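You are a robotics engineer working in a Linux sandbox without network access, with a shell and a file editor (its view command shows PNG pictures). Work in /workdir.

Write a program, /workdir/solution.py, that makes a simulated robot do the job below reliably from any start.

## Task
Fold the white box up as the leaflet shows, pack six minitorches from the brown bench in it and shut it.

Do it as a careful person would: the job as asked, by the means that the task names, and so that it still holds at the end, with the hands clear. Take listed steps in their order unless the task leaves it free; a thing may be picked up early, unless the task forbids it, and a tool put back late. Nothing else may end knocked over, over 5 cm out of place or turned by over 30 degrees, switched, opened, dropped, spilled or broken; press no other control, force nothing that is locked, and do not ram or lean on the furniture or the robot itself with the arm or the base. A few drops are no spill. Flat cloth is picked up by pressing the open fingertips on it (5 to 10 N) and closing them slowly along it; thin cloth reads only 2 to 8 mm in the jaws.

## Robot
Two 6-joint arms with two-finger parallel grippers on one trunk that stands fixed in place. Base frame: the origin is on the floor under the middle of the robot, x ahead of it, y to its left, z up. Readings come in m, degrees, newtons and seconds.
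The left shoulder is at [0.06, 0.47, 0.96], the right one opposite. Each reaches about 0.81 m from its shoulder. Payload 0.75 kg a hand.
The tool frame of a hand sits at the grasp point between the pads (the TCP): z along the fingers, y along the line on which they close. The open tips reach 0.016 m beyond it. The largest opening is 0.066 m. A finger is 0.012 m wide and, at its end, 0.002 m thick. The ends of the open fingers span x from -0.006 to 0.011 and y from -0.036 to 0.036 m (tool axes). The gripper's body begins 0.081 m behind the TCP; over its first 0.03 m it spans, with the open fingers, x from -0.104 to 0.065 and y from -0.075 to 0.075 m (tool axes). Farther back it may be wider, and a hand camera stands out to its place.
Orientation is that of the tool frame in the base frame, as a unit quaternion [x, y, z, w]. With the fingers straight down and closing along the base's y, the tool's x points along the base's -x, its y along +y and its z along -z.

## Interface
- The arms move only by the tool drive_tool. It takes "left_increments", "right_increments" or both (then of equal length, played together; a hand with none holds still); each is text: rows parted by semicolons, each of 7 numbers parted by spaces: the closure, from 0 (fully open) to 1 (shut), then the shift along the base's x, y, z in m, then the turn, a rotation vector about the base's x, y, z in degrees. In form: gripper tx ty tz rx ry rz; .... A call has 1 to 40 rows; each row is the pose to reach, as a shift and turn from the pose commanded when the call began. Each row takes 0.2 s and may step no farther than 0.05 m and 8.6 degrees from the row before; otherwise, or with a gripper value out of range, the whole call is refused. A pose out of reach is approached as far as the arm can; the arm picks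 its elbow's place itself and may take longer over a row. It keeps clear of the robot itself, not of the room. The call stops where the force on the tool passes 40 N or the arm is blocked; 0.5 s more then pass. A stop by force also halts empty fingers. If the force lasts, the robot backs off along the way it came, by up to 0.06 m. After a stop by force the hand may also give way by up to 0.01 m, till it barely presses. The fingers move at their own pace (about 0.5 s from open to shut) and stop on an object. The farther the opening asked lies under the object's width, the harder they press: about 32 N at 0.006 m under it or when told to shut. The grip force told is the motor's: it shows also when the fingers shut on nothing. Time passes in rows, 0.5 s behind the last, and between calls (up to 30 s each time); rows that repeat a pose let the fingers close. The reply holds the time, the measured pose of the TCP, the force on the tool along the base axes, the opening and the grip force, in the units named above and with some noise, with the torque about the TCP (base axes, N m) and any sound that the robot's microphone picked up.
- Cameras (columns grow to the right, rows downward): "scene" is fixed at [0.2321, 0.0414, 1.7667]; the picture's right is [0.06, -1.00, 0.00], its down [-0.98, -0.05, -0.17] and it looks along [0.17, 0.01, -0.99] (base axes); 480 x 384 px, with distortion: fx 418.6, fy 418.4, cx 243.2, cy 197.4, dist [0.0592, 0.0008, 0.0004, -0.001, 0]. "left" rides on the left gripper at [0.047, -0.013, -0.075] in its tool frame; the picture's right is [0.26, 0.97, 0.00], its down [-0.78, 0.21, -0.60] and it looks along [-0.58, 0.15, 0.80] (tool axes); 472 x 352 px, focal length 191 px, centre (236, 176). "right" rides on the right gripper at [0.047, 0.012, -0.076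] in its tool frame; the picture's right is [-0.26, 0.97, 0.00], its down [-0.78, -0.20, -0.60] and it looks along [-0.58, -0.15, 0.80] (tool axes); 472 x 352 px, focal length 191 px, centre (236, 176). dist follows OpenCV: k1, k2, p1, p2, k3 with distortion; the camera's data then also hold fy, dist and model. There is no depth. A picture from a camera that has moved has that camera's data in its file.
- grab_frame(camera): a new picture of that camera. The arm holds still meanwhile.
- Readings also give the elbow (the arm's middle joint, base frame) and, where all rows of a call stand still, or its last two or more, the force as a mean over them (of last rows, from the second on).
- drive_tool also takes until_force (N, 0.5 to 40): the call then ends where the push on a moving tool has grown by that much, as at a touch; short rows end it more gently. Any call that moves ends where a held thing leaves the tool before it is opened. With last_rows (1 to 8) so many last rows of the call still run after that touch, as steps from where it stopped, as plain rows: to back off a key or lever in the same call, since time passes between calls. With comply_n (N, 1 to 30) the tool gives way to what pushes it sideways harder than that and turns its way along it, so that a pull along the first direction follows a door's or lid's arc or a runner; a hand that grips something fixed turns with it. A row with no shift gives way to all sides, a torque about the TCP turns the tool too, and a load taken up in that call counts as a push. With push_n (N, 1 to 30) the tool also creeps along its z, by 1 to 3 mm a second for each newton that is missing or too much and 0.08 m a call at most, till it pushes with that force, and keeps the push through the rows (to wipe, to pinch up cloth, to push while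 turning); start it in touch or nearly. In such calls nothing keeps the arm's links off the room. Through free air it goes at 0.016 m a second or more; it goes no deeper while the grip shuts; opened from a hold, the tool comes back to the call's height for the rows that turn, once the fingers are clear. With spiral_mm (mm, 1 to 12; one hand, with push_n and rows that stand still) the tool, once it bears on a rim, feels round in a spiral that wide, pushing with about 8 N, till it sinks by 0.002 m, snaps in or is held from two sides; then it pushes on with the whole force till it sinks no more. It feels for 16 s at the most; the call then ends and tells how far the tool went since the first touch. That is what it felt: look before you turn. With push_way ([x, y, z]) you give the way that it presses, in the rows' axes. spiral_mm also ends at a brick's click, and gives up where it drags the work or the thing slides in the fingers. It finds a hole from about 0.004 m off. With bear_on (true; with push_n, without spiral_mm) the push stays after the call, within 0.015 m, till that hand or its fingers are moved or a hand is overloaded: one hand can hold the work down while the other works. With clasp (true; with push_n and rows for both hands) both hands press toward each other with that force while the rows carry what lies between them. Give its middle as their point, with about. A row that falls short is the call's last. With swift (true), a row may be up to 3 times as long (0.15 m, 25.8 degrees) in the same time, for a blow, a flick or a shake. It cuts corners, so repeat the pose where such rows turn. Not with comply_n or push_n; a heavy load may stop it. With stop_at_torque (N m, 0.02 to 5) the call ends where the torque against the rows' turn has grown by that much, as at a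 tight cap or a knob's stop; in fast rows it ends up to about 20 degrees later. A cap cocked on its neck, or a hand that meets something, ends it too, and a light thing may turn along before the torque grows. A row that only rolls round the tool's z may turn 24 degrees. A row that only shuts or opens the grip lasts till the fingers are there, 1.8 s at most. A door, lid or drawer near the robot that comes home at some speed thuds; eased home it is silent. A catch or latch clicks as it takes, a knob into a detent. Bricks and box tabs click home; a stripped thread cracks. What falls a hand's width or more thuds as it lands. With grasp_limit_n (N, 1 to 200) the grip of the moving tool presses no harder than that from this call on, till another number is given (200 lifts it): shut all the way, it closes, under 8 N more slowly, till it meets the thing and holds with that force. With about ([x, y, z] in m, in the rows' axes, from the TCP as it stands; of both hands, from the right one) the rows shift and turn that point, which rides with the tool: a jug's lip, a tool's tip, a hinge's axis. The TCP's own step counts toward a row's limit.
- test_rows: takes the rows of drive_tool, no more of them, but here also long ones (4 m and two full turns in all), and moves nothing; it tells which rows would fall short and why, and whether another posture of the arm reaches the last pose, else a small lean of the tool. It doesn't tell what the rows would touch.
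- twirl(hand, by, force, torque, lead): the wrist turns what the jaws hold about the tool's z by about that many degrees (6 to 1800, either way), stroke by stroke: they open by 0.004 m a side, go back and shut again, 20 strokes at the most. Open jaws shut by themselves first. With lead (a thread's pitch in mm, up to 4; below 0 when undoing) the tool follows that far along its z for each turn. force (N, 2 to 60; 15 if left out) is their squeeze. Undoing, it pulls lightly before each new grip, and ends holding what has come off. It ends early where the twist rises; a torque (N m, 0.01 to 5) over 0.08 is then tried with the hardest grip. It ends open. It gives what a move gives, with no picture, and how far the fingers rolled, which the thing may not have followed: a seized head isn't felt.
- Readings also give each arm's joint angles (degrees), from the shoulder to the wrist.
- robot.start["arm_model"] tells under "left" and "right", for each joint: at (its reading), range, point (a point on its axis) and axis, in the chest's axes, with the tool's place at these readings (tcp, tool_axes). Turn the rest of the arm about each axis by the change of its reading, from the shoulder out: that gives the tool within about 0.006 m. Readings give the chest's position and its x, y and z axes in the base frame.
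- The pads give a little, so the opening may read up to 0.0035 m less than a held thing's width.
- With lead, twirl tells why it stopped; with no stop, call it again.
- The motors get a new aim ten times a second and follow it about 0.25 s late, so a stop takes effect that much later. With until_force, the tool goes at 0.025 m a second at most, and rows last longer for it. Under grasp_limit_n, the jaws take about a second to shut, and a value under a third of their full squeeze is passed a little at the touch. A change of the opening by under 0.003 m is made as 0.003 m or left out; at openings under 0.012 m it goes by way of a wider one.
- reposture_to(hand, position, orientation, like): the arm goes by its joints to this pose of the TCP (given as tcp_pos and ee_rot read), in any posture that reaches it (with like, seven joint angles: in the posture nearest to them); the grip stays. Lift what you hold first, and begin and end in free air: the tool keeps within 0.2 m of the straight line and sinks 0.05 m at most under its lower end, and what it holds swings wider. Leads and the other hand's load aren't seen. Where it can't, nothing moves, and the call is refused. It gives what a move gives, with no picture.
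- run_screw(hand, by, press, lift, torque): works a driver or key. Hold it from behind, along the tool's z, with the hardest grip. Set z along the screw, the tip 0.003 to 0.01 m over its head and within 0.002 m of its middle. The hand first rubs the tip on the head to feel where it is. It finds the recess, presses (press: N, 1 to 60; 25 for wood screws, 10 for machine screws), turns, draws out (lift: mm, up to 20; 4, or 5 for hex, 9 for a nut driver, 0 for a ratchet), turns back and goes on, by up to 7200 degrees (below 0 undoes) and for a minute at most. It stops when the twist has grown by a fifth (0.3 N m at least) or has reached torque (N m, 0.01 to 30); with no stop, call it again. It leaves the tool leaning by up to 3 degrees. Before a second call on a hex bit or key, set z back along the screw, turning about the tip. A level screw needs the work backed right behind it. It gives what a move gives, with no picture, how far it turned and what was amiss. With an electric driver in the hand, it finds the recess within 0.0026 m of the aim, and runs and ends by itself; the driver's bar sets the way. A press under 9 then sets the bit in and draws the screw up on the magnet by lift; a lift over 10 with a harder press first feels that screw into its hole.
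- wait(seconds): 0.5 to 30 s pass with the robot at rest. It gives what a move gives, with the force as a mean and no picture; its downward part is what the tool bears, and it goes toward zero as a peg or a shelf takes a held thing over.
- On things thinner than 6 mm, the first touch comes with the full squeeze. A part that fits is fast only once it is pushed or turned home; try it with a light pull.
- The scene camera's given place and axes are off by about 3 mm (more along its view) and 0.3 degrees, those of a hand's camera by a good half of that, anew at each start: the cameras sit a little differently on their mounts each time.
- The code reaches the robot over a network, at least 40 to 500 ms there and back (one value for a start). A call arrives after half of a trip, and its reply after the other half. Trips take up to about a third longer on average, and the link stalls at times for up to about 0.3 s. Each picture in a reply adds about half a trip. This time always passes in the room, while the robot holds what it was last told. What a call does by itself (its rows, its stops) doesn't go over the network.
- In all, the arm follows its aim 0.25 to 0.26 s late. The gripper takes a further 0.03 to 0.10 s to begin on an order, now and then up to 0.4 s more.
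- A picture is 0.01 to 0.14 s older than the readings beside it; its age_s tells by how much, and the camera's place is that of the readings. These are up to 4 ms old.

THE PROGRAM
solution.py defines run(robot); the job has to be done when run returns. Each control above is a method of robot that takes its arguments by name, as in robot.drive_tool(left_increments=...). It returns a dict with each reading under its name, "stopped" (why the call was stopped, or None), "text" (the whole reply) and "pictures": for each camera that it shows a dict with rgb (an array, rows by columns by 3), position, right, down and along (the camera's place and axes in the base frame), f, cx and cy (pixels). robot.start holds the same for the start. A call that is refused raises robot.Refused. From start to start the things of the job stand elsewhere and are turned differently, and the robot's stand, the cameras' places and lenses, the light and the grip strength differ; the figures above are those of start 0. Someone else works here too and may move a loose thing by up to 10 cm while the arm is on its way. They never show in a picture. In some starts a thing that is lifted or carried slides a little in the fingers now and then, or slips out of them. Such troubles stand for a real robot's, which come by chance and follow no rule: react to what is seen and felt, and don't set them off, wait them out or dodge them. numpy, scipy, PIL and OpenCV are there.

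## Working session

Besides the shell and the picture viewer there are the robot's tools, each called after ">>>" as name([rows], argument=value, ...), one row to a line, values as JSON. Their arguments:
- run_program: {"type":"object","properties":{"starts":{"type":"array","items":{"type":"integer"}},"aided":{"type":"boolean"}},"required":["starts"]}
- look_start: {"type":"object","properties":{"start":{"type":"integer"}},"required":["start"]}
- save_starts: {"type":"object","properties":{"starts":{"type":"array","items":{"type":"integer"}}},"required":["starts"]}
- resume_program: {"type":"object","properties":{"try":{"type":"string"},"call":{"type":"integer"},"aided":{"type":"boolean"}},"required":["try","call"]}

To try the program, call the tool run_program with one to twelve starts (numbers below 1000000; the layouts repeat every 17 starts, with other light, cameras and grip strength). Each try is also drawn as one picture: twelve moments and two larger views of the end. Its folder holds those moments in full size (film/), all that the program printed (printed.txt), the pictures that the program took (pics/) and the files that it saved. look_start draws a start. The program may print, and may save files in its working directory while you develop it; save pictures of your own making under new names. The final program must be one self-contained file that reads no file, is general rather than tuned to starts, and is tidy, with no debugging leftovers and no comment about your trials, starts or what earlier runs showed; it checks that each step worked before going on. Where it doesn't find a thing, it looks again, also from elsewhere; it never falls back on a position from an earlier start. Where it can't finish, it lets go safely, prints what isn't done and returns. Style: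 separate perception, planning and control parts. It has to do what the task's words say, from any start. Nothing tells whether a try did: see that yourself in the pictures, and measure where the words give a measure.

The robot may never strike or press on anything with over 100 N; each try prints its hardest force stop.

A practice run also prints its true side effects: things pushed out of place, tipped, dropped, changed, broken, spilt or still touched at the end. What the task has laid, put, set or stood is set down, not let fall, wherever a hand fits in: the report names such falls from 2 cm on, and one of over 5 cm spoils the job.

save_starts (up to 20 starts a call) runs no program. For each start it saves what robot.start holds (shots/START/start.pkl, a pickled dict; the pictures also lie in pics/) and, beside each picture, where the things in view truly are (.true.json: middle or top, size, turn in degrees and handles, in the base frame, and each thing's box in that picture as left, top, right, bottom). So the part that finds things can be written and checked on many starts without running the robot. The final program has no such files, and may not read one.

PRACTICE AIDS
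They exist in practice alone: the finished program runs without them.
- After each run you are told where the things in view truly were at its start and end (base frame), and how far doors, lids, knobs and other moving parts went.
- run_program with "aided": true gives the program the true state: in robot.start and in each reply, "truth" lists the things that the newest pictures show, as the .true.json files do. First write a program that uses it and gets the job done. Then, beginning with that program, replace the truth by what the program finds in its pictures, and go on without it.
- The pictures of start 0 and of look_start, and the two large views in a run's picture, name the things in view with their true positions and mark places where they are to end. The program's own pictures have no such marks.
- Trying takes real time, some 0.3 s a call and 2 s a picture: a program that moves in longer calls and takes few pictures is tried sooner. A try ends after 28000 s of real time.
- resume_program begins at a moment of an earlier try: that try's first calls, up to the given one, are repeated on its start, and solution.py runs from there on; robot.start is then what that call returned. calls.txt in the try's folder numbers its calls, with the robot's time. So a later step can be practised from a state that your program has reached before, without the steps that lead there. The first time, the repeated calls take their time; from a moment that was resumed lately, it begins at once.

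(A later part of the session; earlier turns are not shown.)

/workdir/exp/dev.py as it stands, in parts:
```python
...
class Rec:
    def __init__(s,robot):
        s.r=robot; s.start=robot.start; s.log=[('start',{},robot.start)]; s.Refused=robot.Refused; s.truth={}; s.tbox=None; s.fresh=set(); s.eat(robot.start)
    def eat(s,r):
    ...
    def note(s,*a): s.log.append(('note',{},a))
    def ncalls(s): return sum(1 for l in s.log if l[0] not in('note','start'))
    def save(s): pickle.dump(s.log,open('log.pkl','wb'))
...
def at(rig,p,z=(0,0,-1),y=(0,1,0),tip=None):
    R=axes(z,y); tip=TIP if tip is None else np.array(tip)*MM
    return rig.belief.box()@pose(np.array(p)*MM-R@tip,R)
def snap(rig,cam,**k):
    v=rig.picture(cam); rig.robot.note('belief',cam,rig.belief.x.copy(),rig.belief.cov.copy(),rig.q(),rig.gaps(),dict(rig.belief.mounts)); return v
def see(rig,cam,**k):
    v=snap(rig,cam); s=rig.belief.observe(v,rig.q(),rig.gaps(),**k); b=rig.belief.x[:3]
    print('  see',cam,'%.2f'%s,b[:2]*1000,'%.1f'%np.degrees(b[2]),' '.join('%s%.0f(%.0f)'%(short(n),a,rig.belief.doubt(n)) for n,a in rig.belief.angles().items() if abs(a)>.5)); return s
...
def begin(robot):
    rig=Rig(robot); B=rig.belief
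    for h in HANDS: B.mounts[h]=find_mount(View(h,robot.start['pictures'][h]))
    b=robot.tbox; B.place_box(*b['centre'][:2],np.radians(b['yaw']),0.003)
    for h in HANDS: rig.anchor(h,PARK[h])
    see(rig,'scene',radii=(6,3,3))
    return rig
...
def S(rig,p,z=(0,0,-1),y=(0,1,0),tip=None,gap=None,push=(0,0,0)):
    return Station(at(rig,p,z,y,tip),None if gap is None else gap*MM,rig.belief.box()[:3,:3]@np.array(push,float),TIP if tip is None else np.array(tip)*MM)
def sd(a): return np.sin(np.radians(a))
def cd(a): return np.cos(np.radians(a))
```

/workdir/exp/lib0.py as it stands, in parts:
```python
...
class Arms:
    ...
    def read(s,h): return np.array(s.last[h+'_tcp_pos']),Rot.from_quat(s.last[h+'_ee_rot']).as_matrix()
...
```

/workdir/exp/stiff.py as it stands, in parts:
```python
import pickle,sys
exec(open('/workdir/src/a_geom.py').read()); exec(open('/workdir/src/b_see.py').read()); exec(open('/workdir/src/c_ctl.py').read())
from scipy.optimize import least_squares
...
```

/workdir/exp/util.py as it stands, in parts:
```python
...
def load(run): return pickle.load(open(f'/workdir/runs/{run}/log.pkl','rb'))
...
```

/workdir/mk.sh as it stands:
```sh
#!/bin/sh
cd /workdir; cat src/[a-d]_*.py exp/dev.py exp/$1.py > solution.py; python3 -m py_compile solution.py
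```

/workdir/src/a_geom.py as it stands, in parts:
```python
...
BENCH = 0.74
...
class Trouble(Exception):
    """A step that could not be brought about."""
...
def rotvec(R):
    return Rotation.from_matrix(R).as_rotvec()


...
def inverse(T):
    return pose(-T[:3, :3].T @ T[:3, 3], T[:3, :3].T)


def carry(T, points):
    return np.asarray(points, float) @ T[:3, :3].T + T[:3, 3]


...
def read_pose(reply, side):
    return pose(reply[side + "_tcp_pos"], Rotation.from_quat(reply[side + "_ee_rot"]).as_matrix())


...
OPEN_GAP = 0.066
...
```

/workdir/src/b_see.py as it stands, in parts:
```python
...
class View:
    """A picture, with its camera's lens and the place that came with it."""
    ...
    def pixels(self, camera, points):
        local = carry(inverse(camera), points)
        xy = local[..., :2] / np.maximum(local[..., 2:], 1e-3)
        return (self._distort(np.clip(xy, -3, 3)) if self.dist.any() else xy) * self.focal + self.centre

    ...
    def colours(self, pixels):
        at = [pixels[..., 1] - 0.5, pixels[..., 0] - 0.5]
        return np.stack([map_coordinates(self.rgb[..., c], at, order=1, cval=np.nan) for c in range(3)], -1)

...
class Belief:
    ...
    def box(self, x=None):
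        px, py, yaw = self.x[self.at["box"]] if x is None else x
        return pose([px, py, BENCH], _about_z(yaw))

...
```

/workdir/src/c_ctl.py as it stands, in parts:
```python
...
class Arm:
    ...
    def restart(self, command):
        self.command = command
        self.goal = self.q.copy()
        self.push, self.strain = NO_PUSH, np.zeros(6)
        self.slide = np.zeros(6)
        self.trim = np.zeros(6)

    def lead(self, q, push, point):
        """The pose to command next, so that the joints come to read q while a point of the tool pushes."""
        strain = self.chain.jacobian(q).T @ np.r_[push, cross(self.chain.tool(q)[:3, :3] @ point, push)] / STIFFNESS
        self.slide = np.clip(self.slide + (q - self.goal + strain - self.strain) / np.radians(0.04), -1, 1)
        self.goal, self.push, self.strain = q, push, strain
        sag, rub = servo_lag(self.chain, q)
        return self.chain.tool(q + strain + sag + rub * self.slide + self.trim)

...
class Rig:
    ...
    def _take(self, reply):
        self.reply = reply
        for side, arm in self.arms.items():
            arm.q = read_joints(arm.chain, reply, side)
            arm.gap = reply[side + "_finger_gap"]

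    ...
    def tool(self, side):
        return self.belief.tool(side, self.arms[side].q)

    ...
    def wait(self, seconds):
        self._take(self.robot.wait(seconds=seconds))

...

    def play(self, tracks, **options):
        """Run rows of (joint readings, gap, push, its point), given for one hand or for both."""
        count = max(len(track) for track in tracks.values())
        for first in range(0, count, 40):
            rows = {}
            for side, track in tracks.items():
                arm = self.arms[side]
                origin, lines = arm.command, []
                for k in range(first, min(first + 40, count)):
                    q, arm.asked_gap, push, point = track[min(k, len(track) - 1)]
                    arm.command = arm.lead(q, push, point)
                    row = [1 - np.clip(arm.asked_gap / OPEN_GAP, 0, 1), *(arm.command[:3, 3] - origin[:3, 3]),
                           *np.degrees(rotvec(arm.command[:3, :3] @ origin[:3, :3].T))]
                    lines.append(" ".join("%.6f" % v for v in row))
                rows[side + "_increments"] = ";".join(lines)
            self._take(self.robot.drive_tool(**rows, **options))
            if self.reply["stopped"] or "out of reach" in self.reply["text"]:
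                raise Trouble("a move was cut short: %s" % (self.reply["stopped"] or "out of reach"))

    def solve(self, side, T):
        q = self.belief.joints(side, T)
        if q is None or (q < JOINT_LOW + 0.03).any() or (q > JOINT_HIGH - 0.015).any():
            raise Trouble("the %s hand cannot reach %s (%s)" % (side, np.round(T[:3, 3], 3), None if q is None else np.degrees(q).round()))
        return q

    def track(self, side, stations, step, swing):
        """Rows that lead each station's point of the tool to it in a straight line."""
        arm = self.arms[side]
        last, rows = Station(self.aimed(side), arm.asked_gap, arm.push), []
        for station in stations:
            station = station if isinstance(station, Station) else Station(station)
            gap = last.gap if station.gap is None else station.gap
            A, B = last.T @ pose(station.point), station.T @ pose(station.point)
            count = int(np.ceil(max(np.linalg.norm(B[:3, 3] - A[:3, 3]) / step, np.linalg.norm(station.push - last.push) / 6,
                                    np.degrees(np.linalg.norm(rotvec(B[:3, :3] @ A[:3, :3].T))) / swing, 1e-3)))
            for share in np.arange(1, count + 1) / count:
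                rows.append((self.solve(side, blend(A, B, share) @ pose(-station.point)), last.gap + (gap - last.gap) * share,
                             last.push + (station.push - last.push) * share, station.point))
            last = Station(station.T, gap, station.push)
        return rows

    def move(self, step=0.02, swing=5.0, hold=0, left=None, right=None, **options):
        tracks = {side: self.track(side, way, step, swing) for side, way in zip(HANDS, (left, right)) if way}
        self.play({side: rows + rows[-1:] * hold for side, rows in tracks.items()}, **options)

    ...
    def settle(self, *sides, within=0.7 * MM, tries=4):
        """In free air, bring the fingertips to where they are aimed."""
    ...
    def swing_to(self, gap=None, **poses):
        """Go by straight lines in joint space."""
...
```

```bash
cd /workdir && cat > exp/e6.py <<'EOF'
def main(robot):
    rig=begin(robot); B=rig.belief
    dn=(0,0,-1); XL=(1,0,0); Y=20
    rig.swing_to(left=at(rig,(20,20,130),dn,(0,1,0))); see(rig,'left',radii=(25,16,10,6,3,3))
    def L(a,z,gap,push=0,ask=None,x=96): return S(rig,(x,Y,z),(-sd(a),0,-cd(a)),XL,(2.4,-gap/2-1.2,16),gap if ask is None else ask,(0,0,-push))
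    def tell(t): print('#%d'%robot.ncalls(),t,'%.1f'%robot.truth['far side'],'g%.1f/%.0f'%(rig.arms['left'].gap*1000,rig.reply['left_grasp_force']),'A',carry(inverse(B.box())@rig.tool('left'),(0.0024,-rig.arms['left'].gap/2-.0012,.016))*1000,robot.tbox['centre'],robot.tbox['tilt'])
    rig.move(left=[L(2.5,30,58)]); see(rig,'left')
    rig.move(left=[L(2.5,6,58)],step=.01); rig.settle('left')
    rig.move(left=[L(2.5,2.7,58),L(2.5,2.7,58,24)],step=.003); tell('press')
    rig.move(left=[L(2.5,2.7,52.5,24,40)],hold=5,grasp_limit_n=13); tell('pinch')
    for a in (-15,-30,-45,-55): rig.move(left=[L(a,2.7,51,24,40)],swing=4); tell(a)
    rig.move(left=[L(a,2.7,66,20)],hold=1); tell('open')
    rig.move(left=[L(0,2.7,66,20)]); tell('upright')
    for g in (45,38,30,22,14,8): rig.move(left=[L(0,2.7,g,20)],hold=2,grasp_limit_n=200); tell(f'g{g}')
    rig.move(left=[L(0,2.7,66,20)],hold=1); tell('open')
    rig.move(left=[L(0,2.7,3,15,0,x=99)],hold=2); tell('shut'); rig.wait(30); tell('held')
    rig.move(left=[L(0,2.7,66,20)],hold=1); tell('open')
    for a in (-15,-25,-35,-45,-55):
        rig.move(left=[L(0,2.7,3,15,0,x=99)],hold=2)
        rig.move(left=[L(a,3.5,3,10,0,x=98)],hold=1); tell(a)
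        rig.move(left=[L(a/2,3.5,3,10,0,x=98),L(a/2,2.7,50,10,x=75),L(0,2.7,66,10,x=75)],hold=1); tell('free')
    snap(rig,'scene')
EOF
./mk.sh e6
```

```text
(no output)
```

>>> run_program(starts=[9], aided=true)

```text
start 9: the program ran to its end; ended at 42 s after 27 calls; force stops 1, the hardest at 40 N; side effects: sample box is still touched; picture: runs/015_start9/film.png
truly, at the start (base frame, m): white box middle [0.363, 0.215, 0.741], turned 1.0 degrees; minitorch middle [0.407, -0.172, 0.749], turned 22.0 degrees; white box inside top [0.363, 0.217, 0.743], turned 1.0 degrees; minitorch middle [0.414, -0.083, 0.749], turned 14.0 degrees; minitorch middle [0.29, -0.018, 0.749], turned 13.0 degrees; minitorch middle [0.515, -0.169, 0.749], turned 2.0 degrees; minitorch middle [0.303, -0.121, 0.749], turned -11.0 degrees; minitorch middle [0.53, -0.027, 0.749], turned 30.0 degrees; white box front wall middle [0.365, 0.104, 0.741], turned to -0.0 degrees (shut 90.0, open 0.0); white box wall top middle [0.365, 0.077, 0.741], turned to -0.0 degrees (shut 90.0, open 0.0); white box inner wall middle [0.365, 0.05, 0.741], turned to -0.0 degrees (shut 90.0, open 0.0); white box left front ear middle [0.239, 0.101, 0.741], turned to -0.0 degrees (shut 90.0, open 0.0); white box left side middle [0.237, 0.213, 0.741], turned to 0.0 degrees (shut 90.0, open 0.0); white box right front ear middle [0.49, 0.104, 0.741], turned to -0.0 degrees (shut 90.0, open 0.0); white box right side middle [0.489, 0.217, 0.741], turned to 0.0 degrees (shut 90.0, open 0.0); white box back wall middle [0.361, 0.326, 0.741], turned to -0.0 degrees (shut 90.0, open 0.0)
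truly, at the end (base frame, m): white box middle [0.344, 0.218, 0.741], turned 0.0 degrees; minitorch middle [0.407, -0.172, 0.749], turned 22.0 degrees; white box inside top [0.344, 0.219, 0.743], turned 0.0 degrees; minitorch middle [0.414, -0.083, 0.749], turned 14.0 degrees; minitorch middle [0.29, -0.018, 0.749], turned 13.0 degrees; minitorch middle [0.515, -0.169, 0.749], turned 2.0 degrees; minitorch middle [0.303, -0.121, 0.749], turned -11.0 degrees; minitorch middle [0.53, -0.027, 0.749], turned 30.0 degrees; white box right side middle [0.47, 0.217, 0.744], turned to 5.8 degrees (shut 90.0, open 0.0); white box right back ear middle [0.47, 0.328, 0.745], turned to 1.3 degrees (shut 90.0, open 0.0); white box right front ear middle [0.469, 0.105, 0.744], turned to 0.5 degrees (shut 90.0, open 0.0); white box back wall middle [0.344, 0.328, 0.741], turned to 0.0 degrees (shut 90.0, open 0.0); white box front wall middle [0.344, 0.107, 0.742], turned to 0.1 degrees (shut 90.0, open 0.0); white box wall top middle [0.344, 0.079, 0.742], turned to -0.1 degrees (shut 90.0, open 0.0); white box right lid wing middle [0.46, 0.437, 0.742], turned to 0.4 degrees (shut 90.0, open 0.0); leaflet middle [0.676, 0.246, 0.873], turned -92.0 degrees
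truly, parts that move: white box front wall turns from 90 (shut) to 0 (open) degrees: -0 at the start, -0 to 0.6 on the way, 0.1 at the end; white box wall top turns from 90 (shut) to 0 (open) degrees: -0 at the start, -0.1 to -0 on the way, -0.1 at the end; white box inner wall turns from 90 (shut) to 0 (open) degrees: -0 at the start, -0 to -0 on the way, -0 at the end; white box left front ear turns from 90 (shut) to 0 (open) degrees: -0 at the start, -0 to -0 on the way, -0 at the end; white box left side turns from 90 (shut) to 0 (open) degrees: 0 at the start, 0 to 0 on the way, 0 at the end; white box right front ear turns from 90 (shut) to 0 (open) degrees: -0 at the start, -0.1 to 0.5 on the way, 0.5 at the end; white box right side turns from 90 (shut) to 0 (open) degrees: 0 at the start, 0 to 18.8 on the way, 5.8 at the end; white box back wall turns from 90 (shut) to 0 (open) degrees: -0 at the start, -0 to 0.2 on the way, 0 at the end
  see scene 0.93 [363.  214.5] 1.2 
  see left 0.89 [360.8 214.1] 1.2 
  see left 0.96 [359.5 214.6] 1.2 
#13 press 0.0 g56.6/0 A [97.1 20.   1.7] [0.363, 0.215, 0.741] 0
#14 pinch 0.3 g50.9/13 A [97.9 20.1  1.9] [0.364, 0.215, 0.741] 0
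#15 -15 18.8 g50.2/11 A [96.8 19.8  2.8] [0.363, 0.215, 0.741] 0
#16 -30 6.0 g38.8/0 A [97.2 20.2  3. ] [0.359, 0.215, 0.741] 0
#17 -45 6.0 g38.0/0 A [95.2 19.7  1.4] [0.359, 0.215, 0.741] 0
#18 -55 6.0 g37.2/0 A [94.9 19.9  1. ] [0.359, 0.215, 0.741] 0
#19 open 6.0 g64.2/0 A [94.6 19.8  1.8] [0.359, 0.215, 0.741] 0
#20 upright 5.6 g65.7/0 A [96.7 21.3  1.9] [0.358, 0.216, 0.741] 0
#21 g45 6.2 g45.6/3 A [98.6 21.3  2.4] [0.36, 0.216, 0.741] 0
#22 g38 7.4 g40.7/10 A [98.  22.2  2.9] [0.355, 0.217, 0.741] 0
#23 g30 8.9 g34.6/13 A [98.3 23.1  4. ] [0.349, 0.217, 0.741] 0
#24 g22 10.1 g27.4/17 A [98.  23.7  5.3] [0.342, 0.218, 0.741] 0
#25 g14 11.0 g23.2/30 A [97.4 23.5  6.4] [0.337, 0.219, 0.741] 0
#26 g8 0.7 g9.1/2 A [96.8 24.7  2.6] [0.322, 0.222, 0.743] 1
TROUBLE a move was cut short: stopped in row 3 (left hand): the force on the tool passed its limit at 40 N (the readings are from after the stop); the commanded pose is now the measured one
```

```bash
cd /workdir && cat > exp/e6.py <<'EOF'
def main(robot):
    rig=begin(robot); B=rig.belief
    dn=(0,0,-1); XL=(1,0,0); Y=20
    rig.swing_to(left=at(rig,(20,20,130),dn,(0,1,0))); see(rig,'left',radii=(25,16,10,6,3,3))
    def L(a,z,gap,push=0,ask=None,x=96): return S(rig,(x,Y,z),(-sd(a),0,-cd(a)),XL,(2.4,-gap/2-2.2,16),gap if ask is None else ask,(0,0,-push))
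    def tell(t): print('#%d'%robot.ncalls(),t,'%.1f'%robot.truth['far side'],'g%.1f/%.0f'%(rig.arms['left'].gap*1000,rig.reply['left_grasp_force']),'A',carry(inverse(B.box())@rig.tool('left'),(0.0024,-rig.arms['left'].gap/2-.0022,.016))*1000,robot.tbox['centre'],robot.tbox['tilt'])
    rig.move(left=[L(3,30,58)]); see(rig,'left')
    rig.move(left=[L(3,6,58)],step=.01); rig.settle('left')
    rig.move(left=[L(3,2.7,58),L(3,2.7,58,24)],step=.003); tell('press')
    for top in (28,50,50):
        th=robot.truth['far side']; g=3+48*cd(th)
        rig.move(left=[L(3,2.7,g,24,g-10)],hold=5,grasp_limit_n=12); tell('pinch')
        rig.move(left=[L(-top,2.7,g,24,g-10)],swing=7); tell(top)
        rig.move(left=[L(-top,2.7,66,20)],hold=1); tell('open')
        rig.move(left=[L(3,2.7,66,20),L(3,2.7,58,24)],swing=7); tell('upright')
    for g in (38,30,22,14,8,4): rig.move(left=[L(0,2.7,g,20)],hold=2,grasp_limit_n=200); tell(f'g{g}')
    rig.move(left=[L(0,2.7,66,20)],hold=1); tell('open')
    rig.move(left=[L(0,2.7,3,15,0)],hold=2); tell('shut'); rig.wait(30); tell('held')
    rig.move(left=[L(0,2.7,66,20)],hold=1); tell('open')
    for a in (-15,-25,-35,-45,-55):
        rig.move(left=[L(0,2.7,3,15,0)],hold=2)
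        rig.move(left=[L(a,3,3,10,0)],hold=1); tell(a)
        rig.move(left=[L(a/2,3,3,10,0),L(a/2,3.5,50,0,x=75),L(0,3.5,66,0,x=75)],hold=1); tell('free')
    snap(rig,'scene')
EOF
./mk.sh e6
```

```text
(no output)
```

>>> run_program(starts=[9], aided=true)

```text
start 9: the program ran to its end; ended at 50 s after 28 calls; force stops 0; side effects: sample box is still touched; sample box right side is still touched; picture: runs/016_start9/film.png
truly, at the start (base frame, m): white box middle [0.363, 0.215, 0.741], turned 1.0 degrees; minitorch middle [0.407, -0.172, 0.749], turned 22.0 degrees; white box inside top [0.363, 0.217, 0.743], turned 1.0 degrees; minitorch middle [0.414, -0.083, 0.749], turned 14.0 degrees; minitorch middle [0.29, -0.018, 0.749], turned 13.0 degrees; minitorch middle [0.515, -0.169, 0.749], turned 2.0 degrees; minitorch middle [0.303, -0.121, 0.749], turned -11.0 degrees; minitorch middle [0.53, -0.027, 0.749], turned 30.0 degrees; white box front wall middle [0.365, 0.104, 0.741], turned to -0.0 degrees (shut 90.0, open 0.0); white box wall top middle [0.365, 0.077, 0.741], turned to -0.0 degrees (shut 90.0, open 0.0); white box inner wall middle [0.365, 0.05, 0.741], turned to -0.0 degrees (shut 90.0, open 0.0); white box left front ear middle [0.239, 0.101, 0.741], turned to -0.0 degrees (shut 90.0, open 0.0); white box left side middle [0.237, 0.213, 0.741], turned to 0.0 degrees (shut 90.0, open 0.0); white box right front ear middle [0.49, 0.104, 0.741], turned to -0.0 degrees (shut 90.0, open 0.0); white box right side middle [0.489, 0.217, 0.741], turned to 0.0 degrees (shut 90.0, open 0.0); white box back wall middle [0.361, 0.326, 0.741], turned to -0.0 degrees (shut 90.0, open 0.0)
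truly, at the end (base frame, m): white box middle [0.365, 0.219, 0.741], turned 2.0 degrees; minitorch middle [0.407, -0.172, 0.749], turned 22.0 degrees; white box inside top [0.365, 0.221, 0.743], turned 2.0 degrees; minitorch middle [0.414, -0.083, 0.749], turned 14.0 degrees; minitorch middle [0.29, -0.018, 0.749], turned 13.0 degrees; minitorch middle [0.515, -0.169, 0.749], turned 2.0 degrees; minitorch middle [0.303, -0.121, 0.749], turned -11.0 degrees; minitorch middle [0.53, -0.027, 0.749], turned 30.0 degrees; white box right side middle [0.479, 0.222, 0.762], turned to 59.9 degrees (shut 90.0, open 0.0); white box right back ear middle [0.475, 0.332, 0.762], turned to 0.1 degrees (shut 90.0, open 0.0); white box right front ear middle [0.482, 0.11, 0.762], turned to -0.0 degrees (shut 90.0, open 0.0); white box back wall middle [0.362, 0.33, 0.742], turned to 0.2 degrees (shut 90.0, open 0.0); white box front wall middle [0.368, 0.108, 0.742], turned to 0.4 degrees (shut 90.0, open 0.0); white box wall top middle [0.369, 0.081, 0.742], turned to -0.0 degrees (shut 90.0, open 0.0); leaflet middle [0.676, 0.246, 0.873], turned -92.0 degrees; white box right lid wing middle [0.474, 0.442, 0.742], turned to 0.0 degrees (shut 90.0, open 0.0)
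truly, parts that move: white box front wall turns from 90 (shut) to 0 (open) degrees: -0 at the start, -0 to 0.4 on the way, 0.4 at the end; white box wall top turns from 90 (shut) to 0 (open) degrees: -0 at the start, -0 to -0 on the way, -0 at the end; white box inner wall turns from 90 (shut) to 0 (open) degrees: -0 at the start, -0 to -0 on the way, -0 at the end; white box left front ear turns from 90 (shut) to 0 (open) degrees: -0 at the start, -0 to -0 on the way, -0 at the end; white box left side turns from 90 (shut) to 0 (open) degrees: 0 at the start, 0 to 0 on the way, 0 at the end; white box right front ear turns from 90 (shut) to 0 (open) degrees: -0 at the start, -0 to -0 on the way, -0 at the end; white box right side turns from 90 (shut) to 0 (open) degrees: 0 at the start, 0 to 76.2 on the way, 59.9 at the end; white box back wall turns from 90 (shut) to 0 (open) degrees: -0 at the start, -0 to 0.2 on the way, 0.2 at the end
  see scene 0.93 [363.  214.5] 1.2 
  see left 0.89 [360.8 214.1] 1.2 
  see left 0.96 [359.5 214.5] 1.2 
#13 press 0.0 g57.4/0 A [96.  19.5  2.2] [0.363, 0.215, 0.741] 0
#14 pinch 0.2 g47.1/10 A [100.5  19.4   1.9] [0.364, 0.215, 0.741] 0
#15 28 5.0 g42.6/0 A [98.7 18.1  2.7] [0.363, 0.214, 0.741] 0
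#16 open 5.0 g65.4/0 A [93.2 19.2  2.9] [0.358, 0.215, 0.741] 0
#17 upright 5.0 g59.7/5 A [97.2 19.6  1.9] [0.361, 0.214, 0.741] 0
#18 pinch 5.2 g46.7/9 A [98.6 19.7  1.9] [0.362, 0.214, 0.741] 0
#19 50 55.5 g44.5/10 A [95.5 16.3  1.2] [0.362, 0.214, 0.741] 0
#20 open 23.6 g64.2/0 A [93.3 16.8  0.9] [0.36, 0.216, 0.741] 0
#21 upright 22.6 g59.7/5 A [96.6 17.6  2.1] [0.36, 0.216, 0.741] 0
#22 pinch 22.6 g41.0/10 A [98.  17.5  2. ] [0.361, 0.216, 0.741] 0
#23 50 76.2 g39.1/8 A [94.5 15.4  1.1] [0.362, 0.216, 0.741] 0
#24 open 37.5 g64.2/0 A [93.1 15.6  0.9] [0.361, 0.217, 0.741] 0
#25 upright 37.4 g59.3/4 A [97.5 16.7  2.2] [0.362, 0.217, 0.741] 0
#26 g38 36.9 g37.6/0 A [101.2  16.5   2.6] [0.366, 0.217, 0.741] 0
#27 g30 49.0 g29.6/0 A [99.9 18.   2.4] [0.365, 0.218, 0.741] 0
TROUBLE a move was cut short: stopped in row 3 (left hand): the held thing left the tool; the commanded pose is now the measured one
```

```bash
cd /workdir && python3 - <<'EOF'
import pickle
L=pickle.load(open('runs/016_start9/log.pkl','rb'))
print(L[-1][2]['text']); print(L[-1][2].keys())
s=open('src/c_ctl.py').read()
a=s.index('    def play('); b=s.index('    def solve(')
s=s[:a]+'''    def play(self, tracks, **options):
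        """Run rows of (joint readings, gap, push, its point), given for one hand or for both."""
        count = max(len(track) for track in tracks.values())
        first = 0
        while first < count:
            rows, last = {}, min(first + 40, count)
            for side, track in tracks.items():
                arm = self.arms[side]
                origin, lines = arm.command, []
                for k in range(first, last):
                    q, arm.asked_gap, push, point = track[min(k, len(track) - 1)]
                    arm.command = arm.lead(q, push, point)
                    row = [1 - np.clip(arm.asked_gap / OPEN_GAP, 0, 1), *(arm.command[:3, 3] - origin[:3, 3]),
                           *np.degrees(rotvec(arm.command[:3, :3] @ origin[:3, :3].T))]
                    lines.append(" ".join("%.6f" % v for v in row))
                rows[side + "_increments"] = ";".join(lines)
            self._take(self.robot.drive_tool(**rows, **options))
            stop = self.reply["stopped"] or ""
            if stop or "out of reach" in self.reply["text"]:
                for side in tracks:
                    self.arms[side].restart(read_pose(self.reply, side))
                if "left the tool" not in stop:
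                    raise Trouble("a move was cut short: %s" % (stop or "out of reach"))
                last = first + int(re.search(r"row (\\d+)", stop).group(1))
            first = last

'''+s[b:]
open('src/c_ctl.py','w').write(s)
s=open('src/a_geom.py').read()
open('src/a_geom.py','w').write('import re\n\n'+s)
s=open('exp/dev.py').read()
s=s.replace("def ncalls(s): return sum(1 for l in s.log if l[0] not in('note','start'))","def ncalls(s): return s.base+sum(1 for l in s.log if l[0] not in('note','start'))")
s=s.replace("s.r=robot; s.start","s.base=0; s.r=robot; s.start")
s+='''
def mark(rig,name):
    r=rig.robot; rep=rig.reply; rig.robot=None; rig.reply={k:v for k,v in rep.items() if k!='pictures'}
    blob=pickle.dumps((rig.__dict__|{'arms':{h:a.__dict__|{'chain':a.chain.__dict__} for h,a in rig.arms.items()},'belief':{k:v for k,v in rig.belief.__dict__.items() if k!='chains'}},r.ncalls(),r.truth,r.tbox))
    rig.robot=r; rig.reply=rep; open('mark_%s.pkl'%name,'wb').write(blob); print('MARK',name,r.ncalls())
def restore(robot):
    import base64
    d,robot.base,robot.truth,robot.tbox=pickle.loads(base64.b64decode(STATE))
    def make(c,d): o=c.__new__(c); o.__dict__.update(d); return o
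    arms={h:make(Arm,a|{'chain':make(Chain,a['chain'])}) for h,a in d['arms'].items()}
    return make(Rig,d|{'robot':robot,'arms':arms,'belief':make(Belief,d['belief']|{'chains':{h:a.chain for h,a in arms.items()}})})
'''
open('exp/dev.py','w').write(s)
open('mk.sh','w').write('''#!/bin/sh
# mk.sh exp [run-number mark]
cd /workdir; cat src/[a-f]_*.py exp/dev.py exp/$1.py > solution.py
if [ -n "$2" ]; then f=$(ls runs/$2_*/mark_$3.pkl); echo "STATE='$(base64 -w0 $f)'" >> solution.py; grep "MARK $3 " $(dirname $f)/printed.txt; echo $f; else echo "STATE=None" >> solution.py; fi
python3 -m py_compile solution.py
''')
s=open('exp/e6.py').read()
s=s.replace("    for g in (38,30","    mark(rig,'a')\n    for g in (38,30")
open('exp/e6.py','w').write(s)
EOF
./mk.sh e6
```

```text
time_s: 49.5
left_tcp_pos: [0.4754, 0.2277, 0.7585]
left_ee_rot: [0.719, 0.694, 0.021, 0.017]
left_wrist_force: [-0.1, 0.8, 1.4]
left_mean force: [13.11, -7.0, 10.29]
left_wrist_torque: [-0.03, 0.14, 0.03]
left_finger_gap: 0.022
left_grasp_force: 1.3
left_joint angles: [31.0, 40.7, 0.0, 88.9, -2.6, 48.0, -59.3]
left_elbow: [0.2658, 0.346, 1.1492]
right_tcp_pos: [0.2585, -0.5197, 1.0462]
right_ee_rot: [0.0, 1.0, 0.001, -0.007]
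right_wrist_force: [1.0, -0.3, -0.5]
right_mean force: [1.55, -0.09, 0.16]
right_wrist_torque: [-0.06, 0.01, -0.04]
right_finger_gap: 0.0661
right_grasp_force: 0.0
right_joint angles: [-13.9, -28.8, 0.0, 119.8, -0.1, 89.8, -14.0]
right_elbow: [-0.0289, -0.448, 1.252]
left joints allow a turn about the tool's z of: [110.0, -230.0]
chest position: [-0.0002, 0.0001, 0.9599]
chest axes: [[1.0, 0.0, 0.0001], [0.0, 1.0, 0.0], [-0.0001, 0.0, 1.0]]
stopped in row 3 (left hand): the held thing left the tool; the commanded pose is now the measured one
dict_keys(['stopped', 'text', 'time_s', 'left_tcp_pos', 'left_ee_rot', 'left_wrist_force', 'left_mean force', 'left_wrist_torque', 'left_finger_gap', 'left_grasp_force', 'left_joint angles', 'left_elbow', 'right_tcp_pos', 'right_ee_rot', 'right_wrist_force', 'right_mean force', 'right_wrist_torque', 'right_finger_gap', 'right_grasp_force', 'right_joint angles', 'right_elbow', "left joints allow a turn about the tool's z of", 'chest position', 'chest axes', 'stopped in row 3 (left hand)', 'truth', 'pictures'])
```

>>> run_program(starts=[9], aided=true)

```text
start 9: the program ran to its end; ended at 52 s after 29 calls; force stops 1, the hardest at 40 N; side effects: none; picture: runs/017_start9/film.png
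truly, at the start (base frame, m): white box middle [0.363, 0.215, 0.741], turned 1.0 degrees; minitorch middle [0.407, -0.172, 0.749], turned 22.0 degrees; white box inside top [0.363, 0.217, 0.743], turned 1.0 degrees; minitorch middle [0.414, -0.083, 0.749], turned 14.0 degrees; minitorch middle [0.29, -0.018, 0.749], turned 13.0 degrees; minitorch middle [0.515, -0.169, 0.749], turned 2.0 degrees; minitorch middle [0.303, -0.121, 0.749], turned -11.0 degrees; minitorch middle [0.53, -0.027, 0.749], turned 30.0 degrees; white box front wall middle [0.365, 0.104, 0.741], turned to -0.0 degrees (shut 90.0, open 0.0); white box wall top middle [0.365, 0.077, 0.741], turned to -0.0 degrees (shut 90.0, open 0.0); white box inner wall middle [0.365, 0.05, 0.741], turned to -0.0 degrees (shut 90.0, open 0.0); white box left front ear middle [0.239, 0.101, 0.741], turned to -0.0 degrees (shut 90.0, open 0.0); white box left side middle [0.237, 0.213, 0.741], turned to 0.0 degrees (shut 90.0, open 0.0); white box right front ear middle [0.49, 0.104, 0.741], turned to -0.0 degrees (shut 90.0, open 0.0); white box right side middle [0.489, 0.217, 0.741], turned to 0.0 degrees (shut 90.0, open 0.0); white box back wall middle [0.361, 0.326, 0.741], turned to -0.0 degrees (shut 90.0, open 0.0)
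truly, at the end (base frame, m): white box middle [0.35, 0.221, 0.741], turned 1.0 degrees; minitorch middle [0.407, -0.172, 0.749], turned 22.0 degrees; white box inside top [0.35, 0.222, 0.743], turned 1.0 degrees; minitorch middle [0.414, -0.083, 0.749], turned 14.0 degrees; minitorch middle [0.29, -0.018, 0.749], turned 13.0 degrees; minitorch middle [0.515, -0.169, 0.749], turned 2.0 degrees; minitorch middle [0.303, -0.121, 0.749], turned -11.0 degrees; minitorch middle [0.53, -0.027, 0.749], turned 30.0 degrees; white box right side middle [0.469, 0.222, 0.758], turned to 42.7 degrees (shut 90.0, open 0.0); white box right back ear middle [0.467, 0.332, 0.758], turned to 0.1 degrees (shut 90.0, open 0.0); white box right front ear middle [0.471, 0.11, 0.758], turned to -0.0 degrees (shut 90.0, open 0.0); white box back wall middle [0.348, 0.331, 0.742], turned to 0.0 degrees (shut 90.0, open 0.0); white box front wall middle [0.351, 0.11, 0.742], turned to 0.2 degrees (shut 90.0, open 0.0); leaflet middle [0.676, 0.246, 0.873], turned -92.0 degrees; white box wall top middle [0.352, 0.082, 0.742], turned to -0.0 degrees (shut 90.0, open 0.0); white box right lid wing middle [0.462, 0.442, 0.742], turned to 0.0 degrees (shut 90.0, open 0.0)
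truly, parts that move: white box front wall turns from 90 (shut) to 0 (open) degrees: -0 at the start, -0 to 0.4 on the way, 0.2 at the end; white box wall top turns from 90 (shut) to 0 (open) degrees: -0 at the start, -0 to -0 on the way, -0 at the end; white box inner wall turns from 90 (shut) to 0 (open) degrees: -0 at the start, -0 to -0 on the way, -0 at the end; white box left front ear turns from 90 (shut) to 0 (open) degrees: -0 at the start, -0 to -0 on the way, -0 at the end; white box left side turns from 90 (shut) to 0 (open) degrees: 0 at the start, 0 to 0 on the way, 0 at the end; white box right front ear turns from 90 (shut) to 0 (open) degrees: -0 at the start, -0 to -0 on the way, -0 at the end; white box right side turns from 90 (shut) to 0 (open) degrees: 0 at the start, 0 to 81.6 on the way, 42.7 at the end; white box back wall turns from 90 (shut) to 0 (open) degrees: -0 at the start, -0 to 0.2 on the way, 0 at the end
  see scene 0.93 [363.  214.5] 1.2 
  see left 0.89 [360.8 214.1] 1.2 
  see left 0.96 [359.5 214.5] 1.2 
#10 press 0.0 g56.2/0 A [97.1 20.4  2.4] [0.363, 0.215, 0.741] 0
#11 pinch 0.1 g47.5/9 A [100.3  20.4   2.2] [0.364, 0.215, 0.741] 0
#12 28 7.3 g40.7/0 A [99.  20.1  2.7] [0.362, 0.214, 0.741] 0
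#13 open 7.3 g64.6/0 A [95.5 21.2  2.8] [0.359, 0.215, 0.741] 0
#14 upright 6.1 g58.9/4 A [98.8 21.7  2.2] [0.361, 0.214, 0.741] 0
#15 pinch 6.3 g45.2/10 A [100.1  21.5   2.1] [0.363, 0.214, 0.741] 0
#16 50 57.7 g44.5/10 A [95.4 18.2  1.1] [0.362, 0.213, 0.741] 0
#17 open 25.6 g63.8/0 A [94.3 18.4  0.9] [0.361, 0.215, 0.741] 0
#18 upright 24.8 g57.8/0 A [97.  19.4  2.1] [0.361, 0.215, 0.741] 0
#19 pinch 25.1 g40.3/9 A [97.2 19.4  2.2] [0.361, 0.215, 0.741] 0
#20 50 78.9 g38.0/5 A [93.8 16.6  1. ] [0.361, 0.215, 0.741] 0
#21 open 38.3 g64.2/0 A [92.4 16.7  0.9] [0.36, 0.216, 0.741] 0
#22 upright 38.3 g59.3/4 A [96.6 17.4  2.1] [0.361, 0.216, 0.741] 0
MARK a 22
#23 g38 37.2 g37.6/0 A [99.2 18.   2.5] [0.364, 0.216, 0.741] 0
#24 g30 49.0 g29.6/0 A [98.4 18.6  2.5] [0.363, 0.217, 0.741] 0
#25 g22 61.4 g20.5/1 A [98.9 19.2  2.5] [0.363, 0.217, 0.741] 0
#26 g14 69.8 g14.4/0 A [97.8 19.1  2.5] [0.363, 0.218, 0.741] 0
#27 g8 78.1 g7.6/1 A [97.7 19.3  2.6] [0.363, 0.218, 0.741] 0
#28 g4 81.6 g4.2/1 A [97.4 19.4  2.6] [0.363, 0.218, 0.741] 0
TROUBLE a move was cut short: stopped in row 3 (left hand): the force on the tool passed its limit at 40 N (the readings are from after the stop); the commanded pose is now the measured one
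```

```bash
cd /workdir && python3 - <<'EOF'
s=open('src/c_ctl.py').read()
s=s.replace("np.linalg.norm(station.push - last.push) / 6,","np.linalg.norm(station.push - last.push) / 6, abs(gap - last.gap) / 0.012,")
open('src/c_ctl.py','w').write(s)
EOF
cat > exp/e8.py <<'EOF'
def main(robot):
    rig=restore(robot); B=rig.belief
    dn=(0,0,-1); XL=(1,0,0); Y=20
    def L(a,z,gap,push=0,ask=None,x=99): return S(rig,(x,Y,z),(-sd(a),0,-cd(a)),XL,(2.4,-gap/2-2.2,16),gap if ask is None else ask,(0,0,-push))
    def tell(t): print('#%d'%robot.ncalls(),t,'%.1f'%robot.truth['far side'],'g%.1f/%.0f'%(rig.arms['left'].gap*1000,rig.reply['left_grasp_force']),'A',carry(inverse(B.box())@rig.tool('left'),(0.0024,-rig.arms['left'].gap/2-.0022,.016))*1000,robot.tbox['centre'],robot.tbox['tilt'],np.round(rig.reply['left_wrist_force']))
    rig.move(left=[L(0,2.7,3,10,0)],hold=2,grasp_limit_n=200); tell('shut'); rig.wait(30); tell('held')
    rig.move(left=[L(0,2.7,60,5)],hold=1); tell('open')
    for a in (-20,-40,-55):
        rig.move(left=[L(0,2.7,3,10,0)],hold=2)
        rig.move(left=[L(a,3,3,5,0)],hold=1); tell(a)
        rig.move(left=[L(a/3,3,3,5,0),L(0,3.5,60,0,x=85)],hold=1); tell('free')
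EOF
./mk.sh e8 017 a
```

```text
MARK a 22
runs/017_start9/mark_a.pkl
```

>>> resume_program(try="017_start9", call=22, aided=true)

```text
start 9: the program ran to its end; ended at 96 s after 11 calls; force stops 1, the hardest at 48 N; side effects: sample box is still touched; sample box right side is still touched; picture: runs/018_start9/film.png
truly, at the start (base frame, m): white box middle [0.363, 0.215, 0.741], turned 1.0 degrees; minitorch middle [0.407, -0.172, 0.749], turned 22.0 degrees; white box inside top [0.363, 0.217, 0.743], turned 1.0 degrees; minitorch middle [0.414, -0.083, 0.749], turned 14.0 degrees; minitorch middle [0.29, -0.018, 0.749], turned 13.0 degrees; minitorch middle [0.515, -0.169, 0.749], turned 2.0 degrees; minitorch middle [0.303, -0.121, 0.749], turned -11.0 degrees; minitorch middle [0.53, -0.027, 0.749], turned 30.0 degrees; white box front wall middle [0.365, 0.104, 0.741], turned to -0.0 degrees (shut 90.0, open 0.0); white box wall top middle [0.365, 0.077, 0.741], turned to -0.0 degrees (shut 90.0, open 0.0); white box inner wall middle [0.365, 0.05, 0.741], turned to -0.0 degrees (shut 90.0, open 0.0); white box left front ear middle [0.239, 0.101, 0.741], turned to -0.0 degrees (shut 90.0, open 0.0); white box left side middle [0.237, 0.213, 0.741], turned to 0.0 degrees (shut 90.0, open 0.0); white box right front ear middle [0.49, 0.104, 0.741], turned to -0.0 degrees (shut 90.0, open 0.0); white box right side middle [0.489, 0.217, 0.741], turned to 0.0 degrees (shut 90.0, open 0.0); white box back wall middle [0.361, 0.326, 0.741], turned to -0.0 degrees (shut 90.0, open 0.0)
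truly, at the end (base frame, m): white box middle [0.366, 0.224, 0.744], turned 2.0 degrees; minitorch middle [0.407, -0.172, 0.749], turned 22.0 degrees; white box inside top [0.366, 0.226, 0.746], turned 2.0 degrees; minitorch middle [0.414, -0.083, 0.749], turned 14.0 degrees; minitorch middle [0.29, -0.018, 0.749], turned 13.0 degrees; minitorch middle [0.515, -0.169, 0.749], turned 2.0 degrees; minitorch middle [0.303, -0.121, 0.749], turned -11.0 degrees; minitorch middle [0.53, -0.027, 0.749], turned 30.0 degrees; white box right side middle [0.45, 0.227, 0.764], turned to 134.0 degrees (shut 90.0, open 0.0); white box right back ear middle [0.447, 0.337, 0.764], turned to -0.5 degrees (shut 90.0, open 0.0); white box right front ear middle [0.454, 0.114, 0.764], turned to -0.1 degrees (shut 90.0, open 0.0); white box back wall middle [0.362, 0.335, 0.745], turned to 0.4 degrees (shut 90.0, open 0.0); white box front wall middle [0.37, 0.113, 0.744], turned to 0.1 degrees (shut 90.0, open 0.0); white box wall top middle [0.371, 0.086, 0.745], turned to -0.0 degrees (shut 90.0, open 0.0); white box inner wall middle [0.372, 0.059, 0.745], turned to -0.0 degrees (shut 90.0, open 0.0); white box left side middle [0.241, 0.22, 0.741], turned to 1.7 degrees (shut 90.0, open 0.0)
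truly, parts that move: white box front wall turns from 90 (shut) to 0 (open) degrees: -0 at the start, -0 to 0.3 on the way, 0.1 at the end; white box wall top turns from 90 (shut) to 0 (open) degrees: -0 at the start, -0 to -0 on the way, -0 at the end; white box inner wall turns from 90 (shut) to 0 (open) degrees: -0 at the start, -0 to -0 on the way, -0 at the end; white box left front ear turns from 90 (shut) to 0 (open) degrees: -0 at the start, -0 to -0 on the way, -0 at the end; white box left side turns from 90 (shut) to 0 (open) degrees: 0 at the start, 0 to 1.7 on the way, 1.7 at the end; white box right front ear turns from 90 (shut) to 0 (open) degrees: -0 at the start, -0.1 to -0 on the way, -0.1 at the end; white box right side turns from 90 (shut) to 0 (open) degrees: 0 at the start, 0 to 134 on the way, 134 at the end; white box back wall turns from 90 (shut) to 0 (open) degrees: -0 at the start, -0 to 0.4 on the way, 0.4 at the end
#23 shut 88.1 g1.9/33 A [101.8  19.3   2.8] [0.367, 0.218, 0.741] 0 [12. -6.  3.]
#24 held 88.5 g1.9/33 A [99.1 20.2  2.6] [0.364, 0.219, 0.741] 0 [ 5. -2.  4.]
#25 open 51.0 g60.4/2 A [92.1 18.   2.4] [0.359, 0.219, 0.741] 0 [-13.   6.  11.]
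#27 -20 105.3 g1.9/33 A [98.9 21.   3.2] [0.364, 0.221, 0.741] 0 [ 8. -5.  1.]
#28 free 55.8 g59.7/0 A [82.2 19.9  3.2] [0.353, 0.222, 0.741] 0 [-11.   5.   4.]
#30 -40 121.2 g4.2/6 A [97.  18.8  1.7] [0.366, 0.221, 0.741] 0 [ 3. -0.  9.]
#31 free 63.6 g60.0/0 A [82.3 18.9  2.8] [0.353, 0.223, 0.741] 0 [-11.   5.   3.]
TROUBLE a move was cut short: stopped in row 12 (left hand): the force on the tool passed its limit at 48 N (the readings are from after the stop); the commanded pose is now the measured one
```

```bash
cd /workdir && cat > exp/e8.py <<'EOF'
def main(robot):
    rig=restore(robot); B=rig.belief
    dn=(0,0,-1); XL=(1,0,0); Y=20
    def L(a,z,gap,push=0,ask=None,x=99): return S(rig,(x,Y,z),(-sd(a),0,-cd(a)),XL,(2.4,-gap/2-2.2,16),gap if ask is None else ask,(0,0,-push))
    def tell(t): print('#%d'%robot.ncalls(),t,'%.1f'%robot.truth['far side'],'g%.1f/%.0f'%(rig.arms['left'].gap*1000,rig.reply['left_grasp_force']),robot.tbox['centre'],robot.tbox['tilt'],np.round(rig.reply['left_wrist_force']))
    for waits in ((),(),(30,),(30,30,30),(30,30,30,30)):
        rig.move(left=[L(0,2.7,3,10,0)],hold=2,grasp_limit_n=200)
        rig.move(left=[L(-32,3,3,5,0)],hold=1)
        for w in waits: rig.wait(w)
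        tell(waits)
        rig.move(left=[L(-10,3,3,5,0),L(0,5,40,0,x=85)],hold=1); tell('free')
    rig.wait(30); tell('30'); rig.wait(30); tell('60')
EOF
./mk.sh e8 017 a
```

```text
MARK a 22
runs/017_start9/mark_a.pkl
```

>>> resume_program(try="017_start9", call=22, aided=true)

```text
start 9: the program ran to its end; ended at 384 s after 25 calls; force stops 0; side effects: none; picture: runs/019_start9/film.png
truly, at the start (base frame, m): white box middle [0.363, 0.215, 0.741], turned 1.0 degrees; minitorch middle [0.407, -0.172, 0.749], turned 22.0 degrees; white box inside top [0.363, 0.217, 0.743], turned 1.0 degrees; minitorch middle [0.414, -0.083, 0.749], turned 14.0 degrees; minitorch middle [0.29, -0.018, 0.749], turned 13.0 degrees; minitorch middle [0.515, -0.169, 0.749], turned 2.0 degrees; minitorch middle [0.303, -0.121, 0.749], turned -11.0 degrees; minitorch middle [0.53, -0.027, 0.749], turned 30.0 degrees; white box front wall middle [0.365, 0.104, 0.741], turned to -0.0 degrees (shut 90.0, open 0.0); white box wall top middle [0.365, 0.077, 0.741], turned to -0.0 degrees (shut 90.0, open 0.0); white box inner wall middle [0.365, 0.05, 0.741], turned to -0.0 degrees (shut 90.0, open 0.0); white box left front ear middle [0.239, 0.101, 0.741], turned to -0.0 degrees (shut 90.0, open 0.0); white box left side middle [0.237, 0.213, 0.741], turned to 0.0 degrees (shut 90.0, open 0.0); white box right front ear middle [0.49, 0.104, 0.741], turned to -0.0 degrees (shut 90.0, open 0.0); white box right side middle [0.489, 0.217, 0.741], turned to 0.0 degrees (shut 90.0, open 0.0); white box back wall middle [0.361, 0.326, 0.741], turned to -0.0 degrees (shut 90.0, open 0.0)
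truly, at the end (base frame, m): white box middle [0.356, 0.229, 0.741], turned 0.0 degrees; minitorch middle [0.407, -0.172, 0.749], turned 22.0 degrees; white box inside top [0.356, 0.231, 0.743], turned 0.0 degrees; minitorch middle [0.414, -0.083, 0.749], turned 14.0 degrees; minitorch middle [0.29, -0.018, 0.749], turned 13.0 degrees; minitorch middle [0.515, -0.169, 0.749], turned 2.0 degrees; minitorch middle [0.303, -0.121, 0.749], turned -11.0 degrees; minitorch middle [0.53, -0.027, 0.749], turned 30.0 degrees; white box right side middle [0.467, 0.23, 0.764], turned to 67.7 degrees (shut 90.0, open 0.0); white box right back ear middle [0.466, 0.34, 0.764], turned to 0.1 degrees (shut 90.0, open 0.0); white box right front ear middle [0.467, 0.117, 0.764], turned to -0.0 degrees (shut 90.0, open 0.0); white box back wall middle [0.356, 0.34, 0.741], turned to 0.0 degrees (shut 90.0, open 0.0); white box front wall middle [0.356, 0.118, 0.742], turned to 0.1 degrees (shut 90.0, open 0.0); white box wall top middle [0.357, 0.091, 0.742], turned to -0.0 degrees (shut 90.0, open 0.0); leaflet middle [0.676, 0.246, 0.873], turned -92.0 degrees; white box inner wall middle [0.357, 0.064, 0.742], turned to -0.0 degrees (shut 90.0, open 0.0)
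truly, parts that move: white box front wall turns from 90 (shut) to 0 (open) degrees: -0 at the start, -0 to 0.3 on the way, 0.1 at the end; white box wall top turns from 90 (shut) to 0 (open) degrees: -0 at the start, -0 to -0 on the way, -0 at the end; white box inner wall turns from 90 (shut) to 0 (open) degrees: -0 at the start, -0 to -0 on the way, -0 at the end; white box left front ear turns from 90 (shut) to 0 (open) degrees: -0 at the start, -0 to -0 on the way, -0 at the end; white box left side turns from 90 (shut) to 0 (open) degrees: 0 at the start, 0 to 0 on the way, 0 at the end; white box right front ear turns from 90 (shut) to 0 (open) degrees: -0 at the start, -0 to -0 on the way, -0 at the end; white box right side turns from 90 (shut) to 0 (open) degrees: 0 at the start, 0 to 115.9 on the way, 67.7 at the end; white box back wall turns from 90 (shut) to 0 (open) degrees: -0 at the start, -0 to 0.1 on the way, 0 at the end
#24 () 115.5 g2.3/34 [0.365, 0.22, 0.741] 0 [ 6. -6. -1.]
#25 free 60.3 g39.5/0 [0.357, 0.224, 0.741] 0 [-11.   5.   3.]
#27 () 115.9 g2.3/33 [0.364, 0.222, 0.741] 0 [ 5. -6.  0.]
#28 free 63.3 g40.3/0 [0.357, 0.226, 0.741] 0 [-10.   5.   3.]
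#31 (30,) 115.3 g3.0/9 [0.363, 0.224, 0.741] 0 [ 2. -2.  0.]
#32 free 67.7 g40.3/0 [0.355, 0.226, 0.742] 0 [-11.   6.   3.]
#37 (30, 30, 30) 115.0 g3.4/6 [0.363, 0.226, 0.741] 0 [-0. -1.  2.]
#38 free 67.7 g39.9/0 [0.356, 0.227, 0.741] 0 [-10.   5.   3.]
#44 (30, 30, 30, 30) 114.8 g3.0/10 [0.363, 0.228, 0.741] 0 [0. 1. 1.]
#45 free 67.7 g40.3/0 [0.356, 0.229, 0.741] 0 [-11.   6.   3.]
#46 30 67.7 g40.3/0 [0.356, 0.229, 0.741] 0 [-3.  1.  1.]
#47 60 67.7 g40.3/0 [0.356, 0.229, 0.741] 0 [-0.  1.  1.]
```

```bash
cd /workdir && cat > exp/top.py <<'EOF'
import pickle,sys,json
exec(open('/workdir/src/a_geom.py').read()); exec(open('/workdir/src/b_see.py').read())
tiles=[]
for s in range(17):
    st=pickle.load(open(f'shots/{s}/start.pkl','rb')); v=View('scene',st['pictures']['scene'])
    xs=np.arange(0.9,0.1,-0.004); ys=np.arange(0.85,-0.45,-0.004)
    P=np.stack(np.broadcast_arrays(xs[:,None],ys[None,:],BENCH),-1)
    img=np.nan_to_num(v.colours(v.pixels(v.told,P))).astype(np.uint8)[...,::-1].copy()
    px=lambda x,y:(int((0.85-y)/0.004),int((0.9-x)/0.004))
    for sh in (.47,-.47): cv2.circle(img,px(.06,sh),int(.585/.004),(0,0,255),1)
    for x in (.2,.4,.6,.8):
        for y in (-.4,-.2,0,.2,.4,.6,.8): cv2.circle(img,px(x,y),1,(255,0,0),-1)
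    cv2.putText(img,str(s),(3,15),0,.6,(0,255,255),2)
    tiles.append(img)
    for c in('scene','left','right'):
        for t in json.load(open(f'shots/{s}/pics/000_{c}.true.json'))['things']:
            if 'leaflet' in t['name']: print(s,c,t)
while len(tiles)%4: tiles.append(tiles[0]*0)
cv2.imwrite('v/a.png',np.vstack([np.hstack(tiles[i:i+4]) for i in range(0,len(tiles),4)]))
EOF
python3 exp/top.py; python3 - <<'EOF'
import pickle
L=pickle.load(open('/workdir/runs/017_start9/log.pkl','rb'))
for n,k,r in L[::-1]:
    if n=='note': continue
    t=[t for t in r.get('truth',[]) if 'leaflet' in t['name']]
    if t: print(t); break
EOF
```

```text
[{'name': 'leaflet', 'centre': [0.676, 0.246, 0.873], 'size': [0.42, 0.193, 0.265], 'yaw': -92.0, 'tilt': 0, 'foot_top_z': [0.74, 1.005]}]
```

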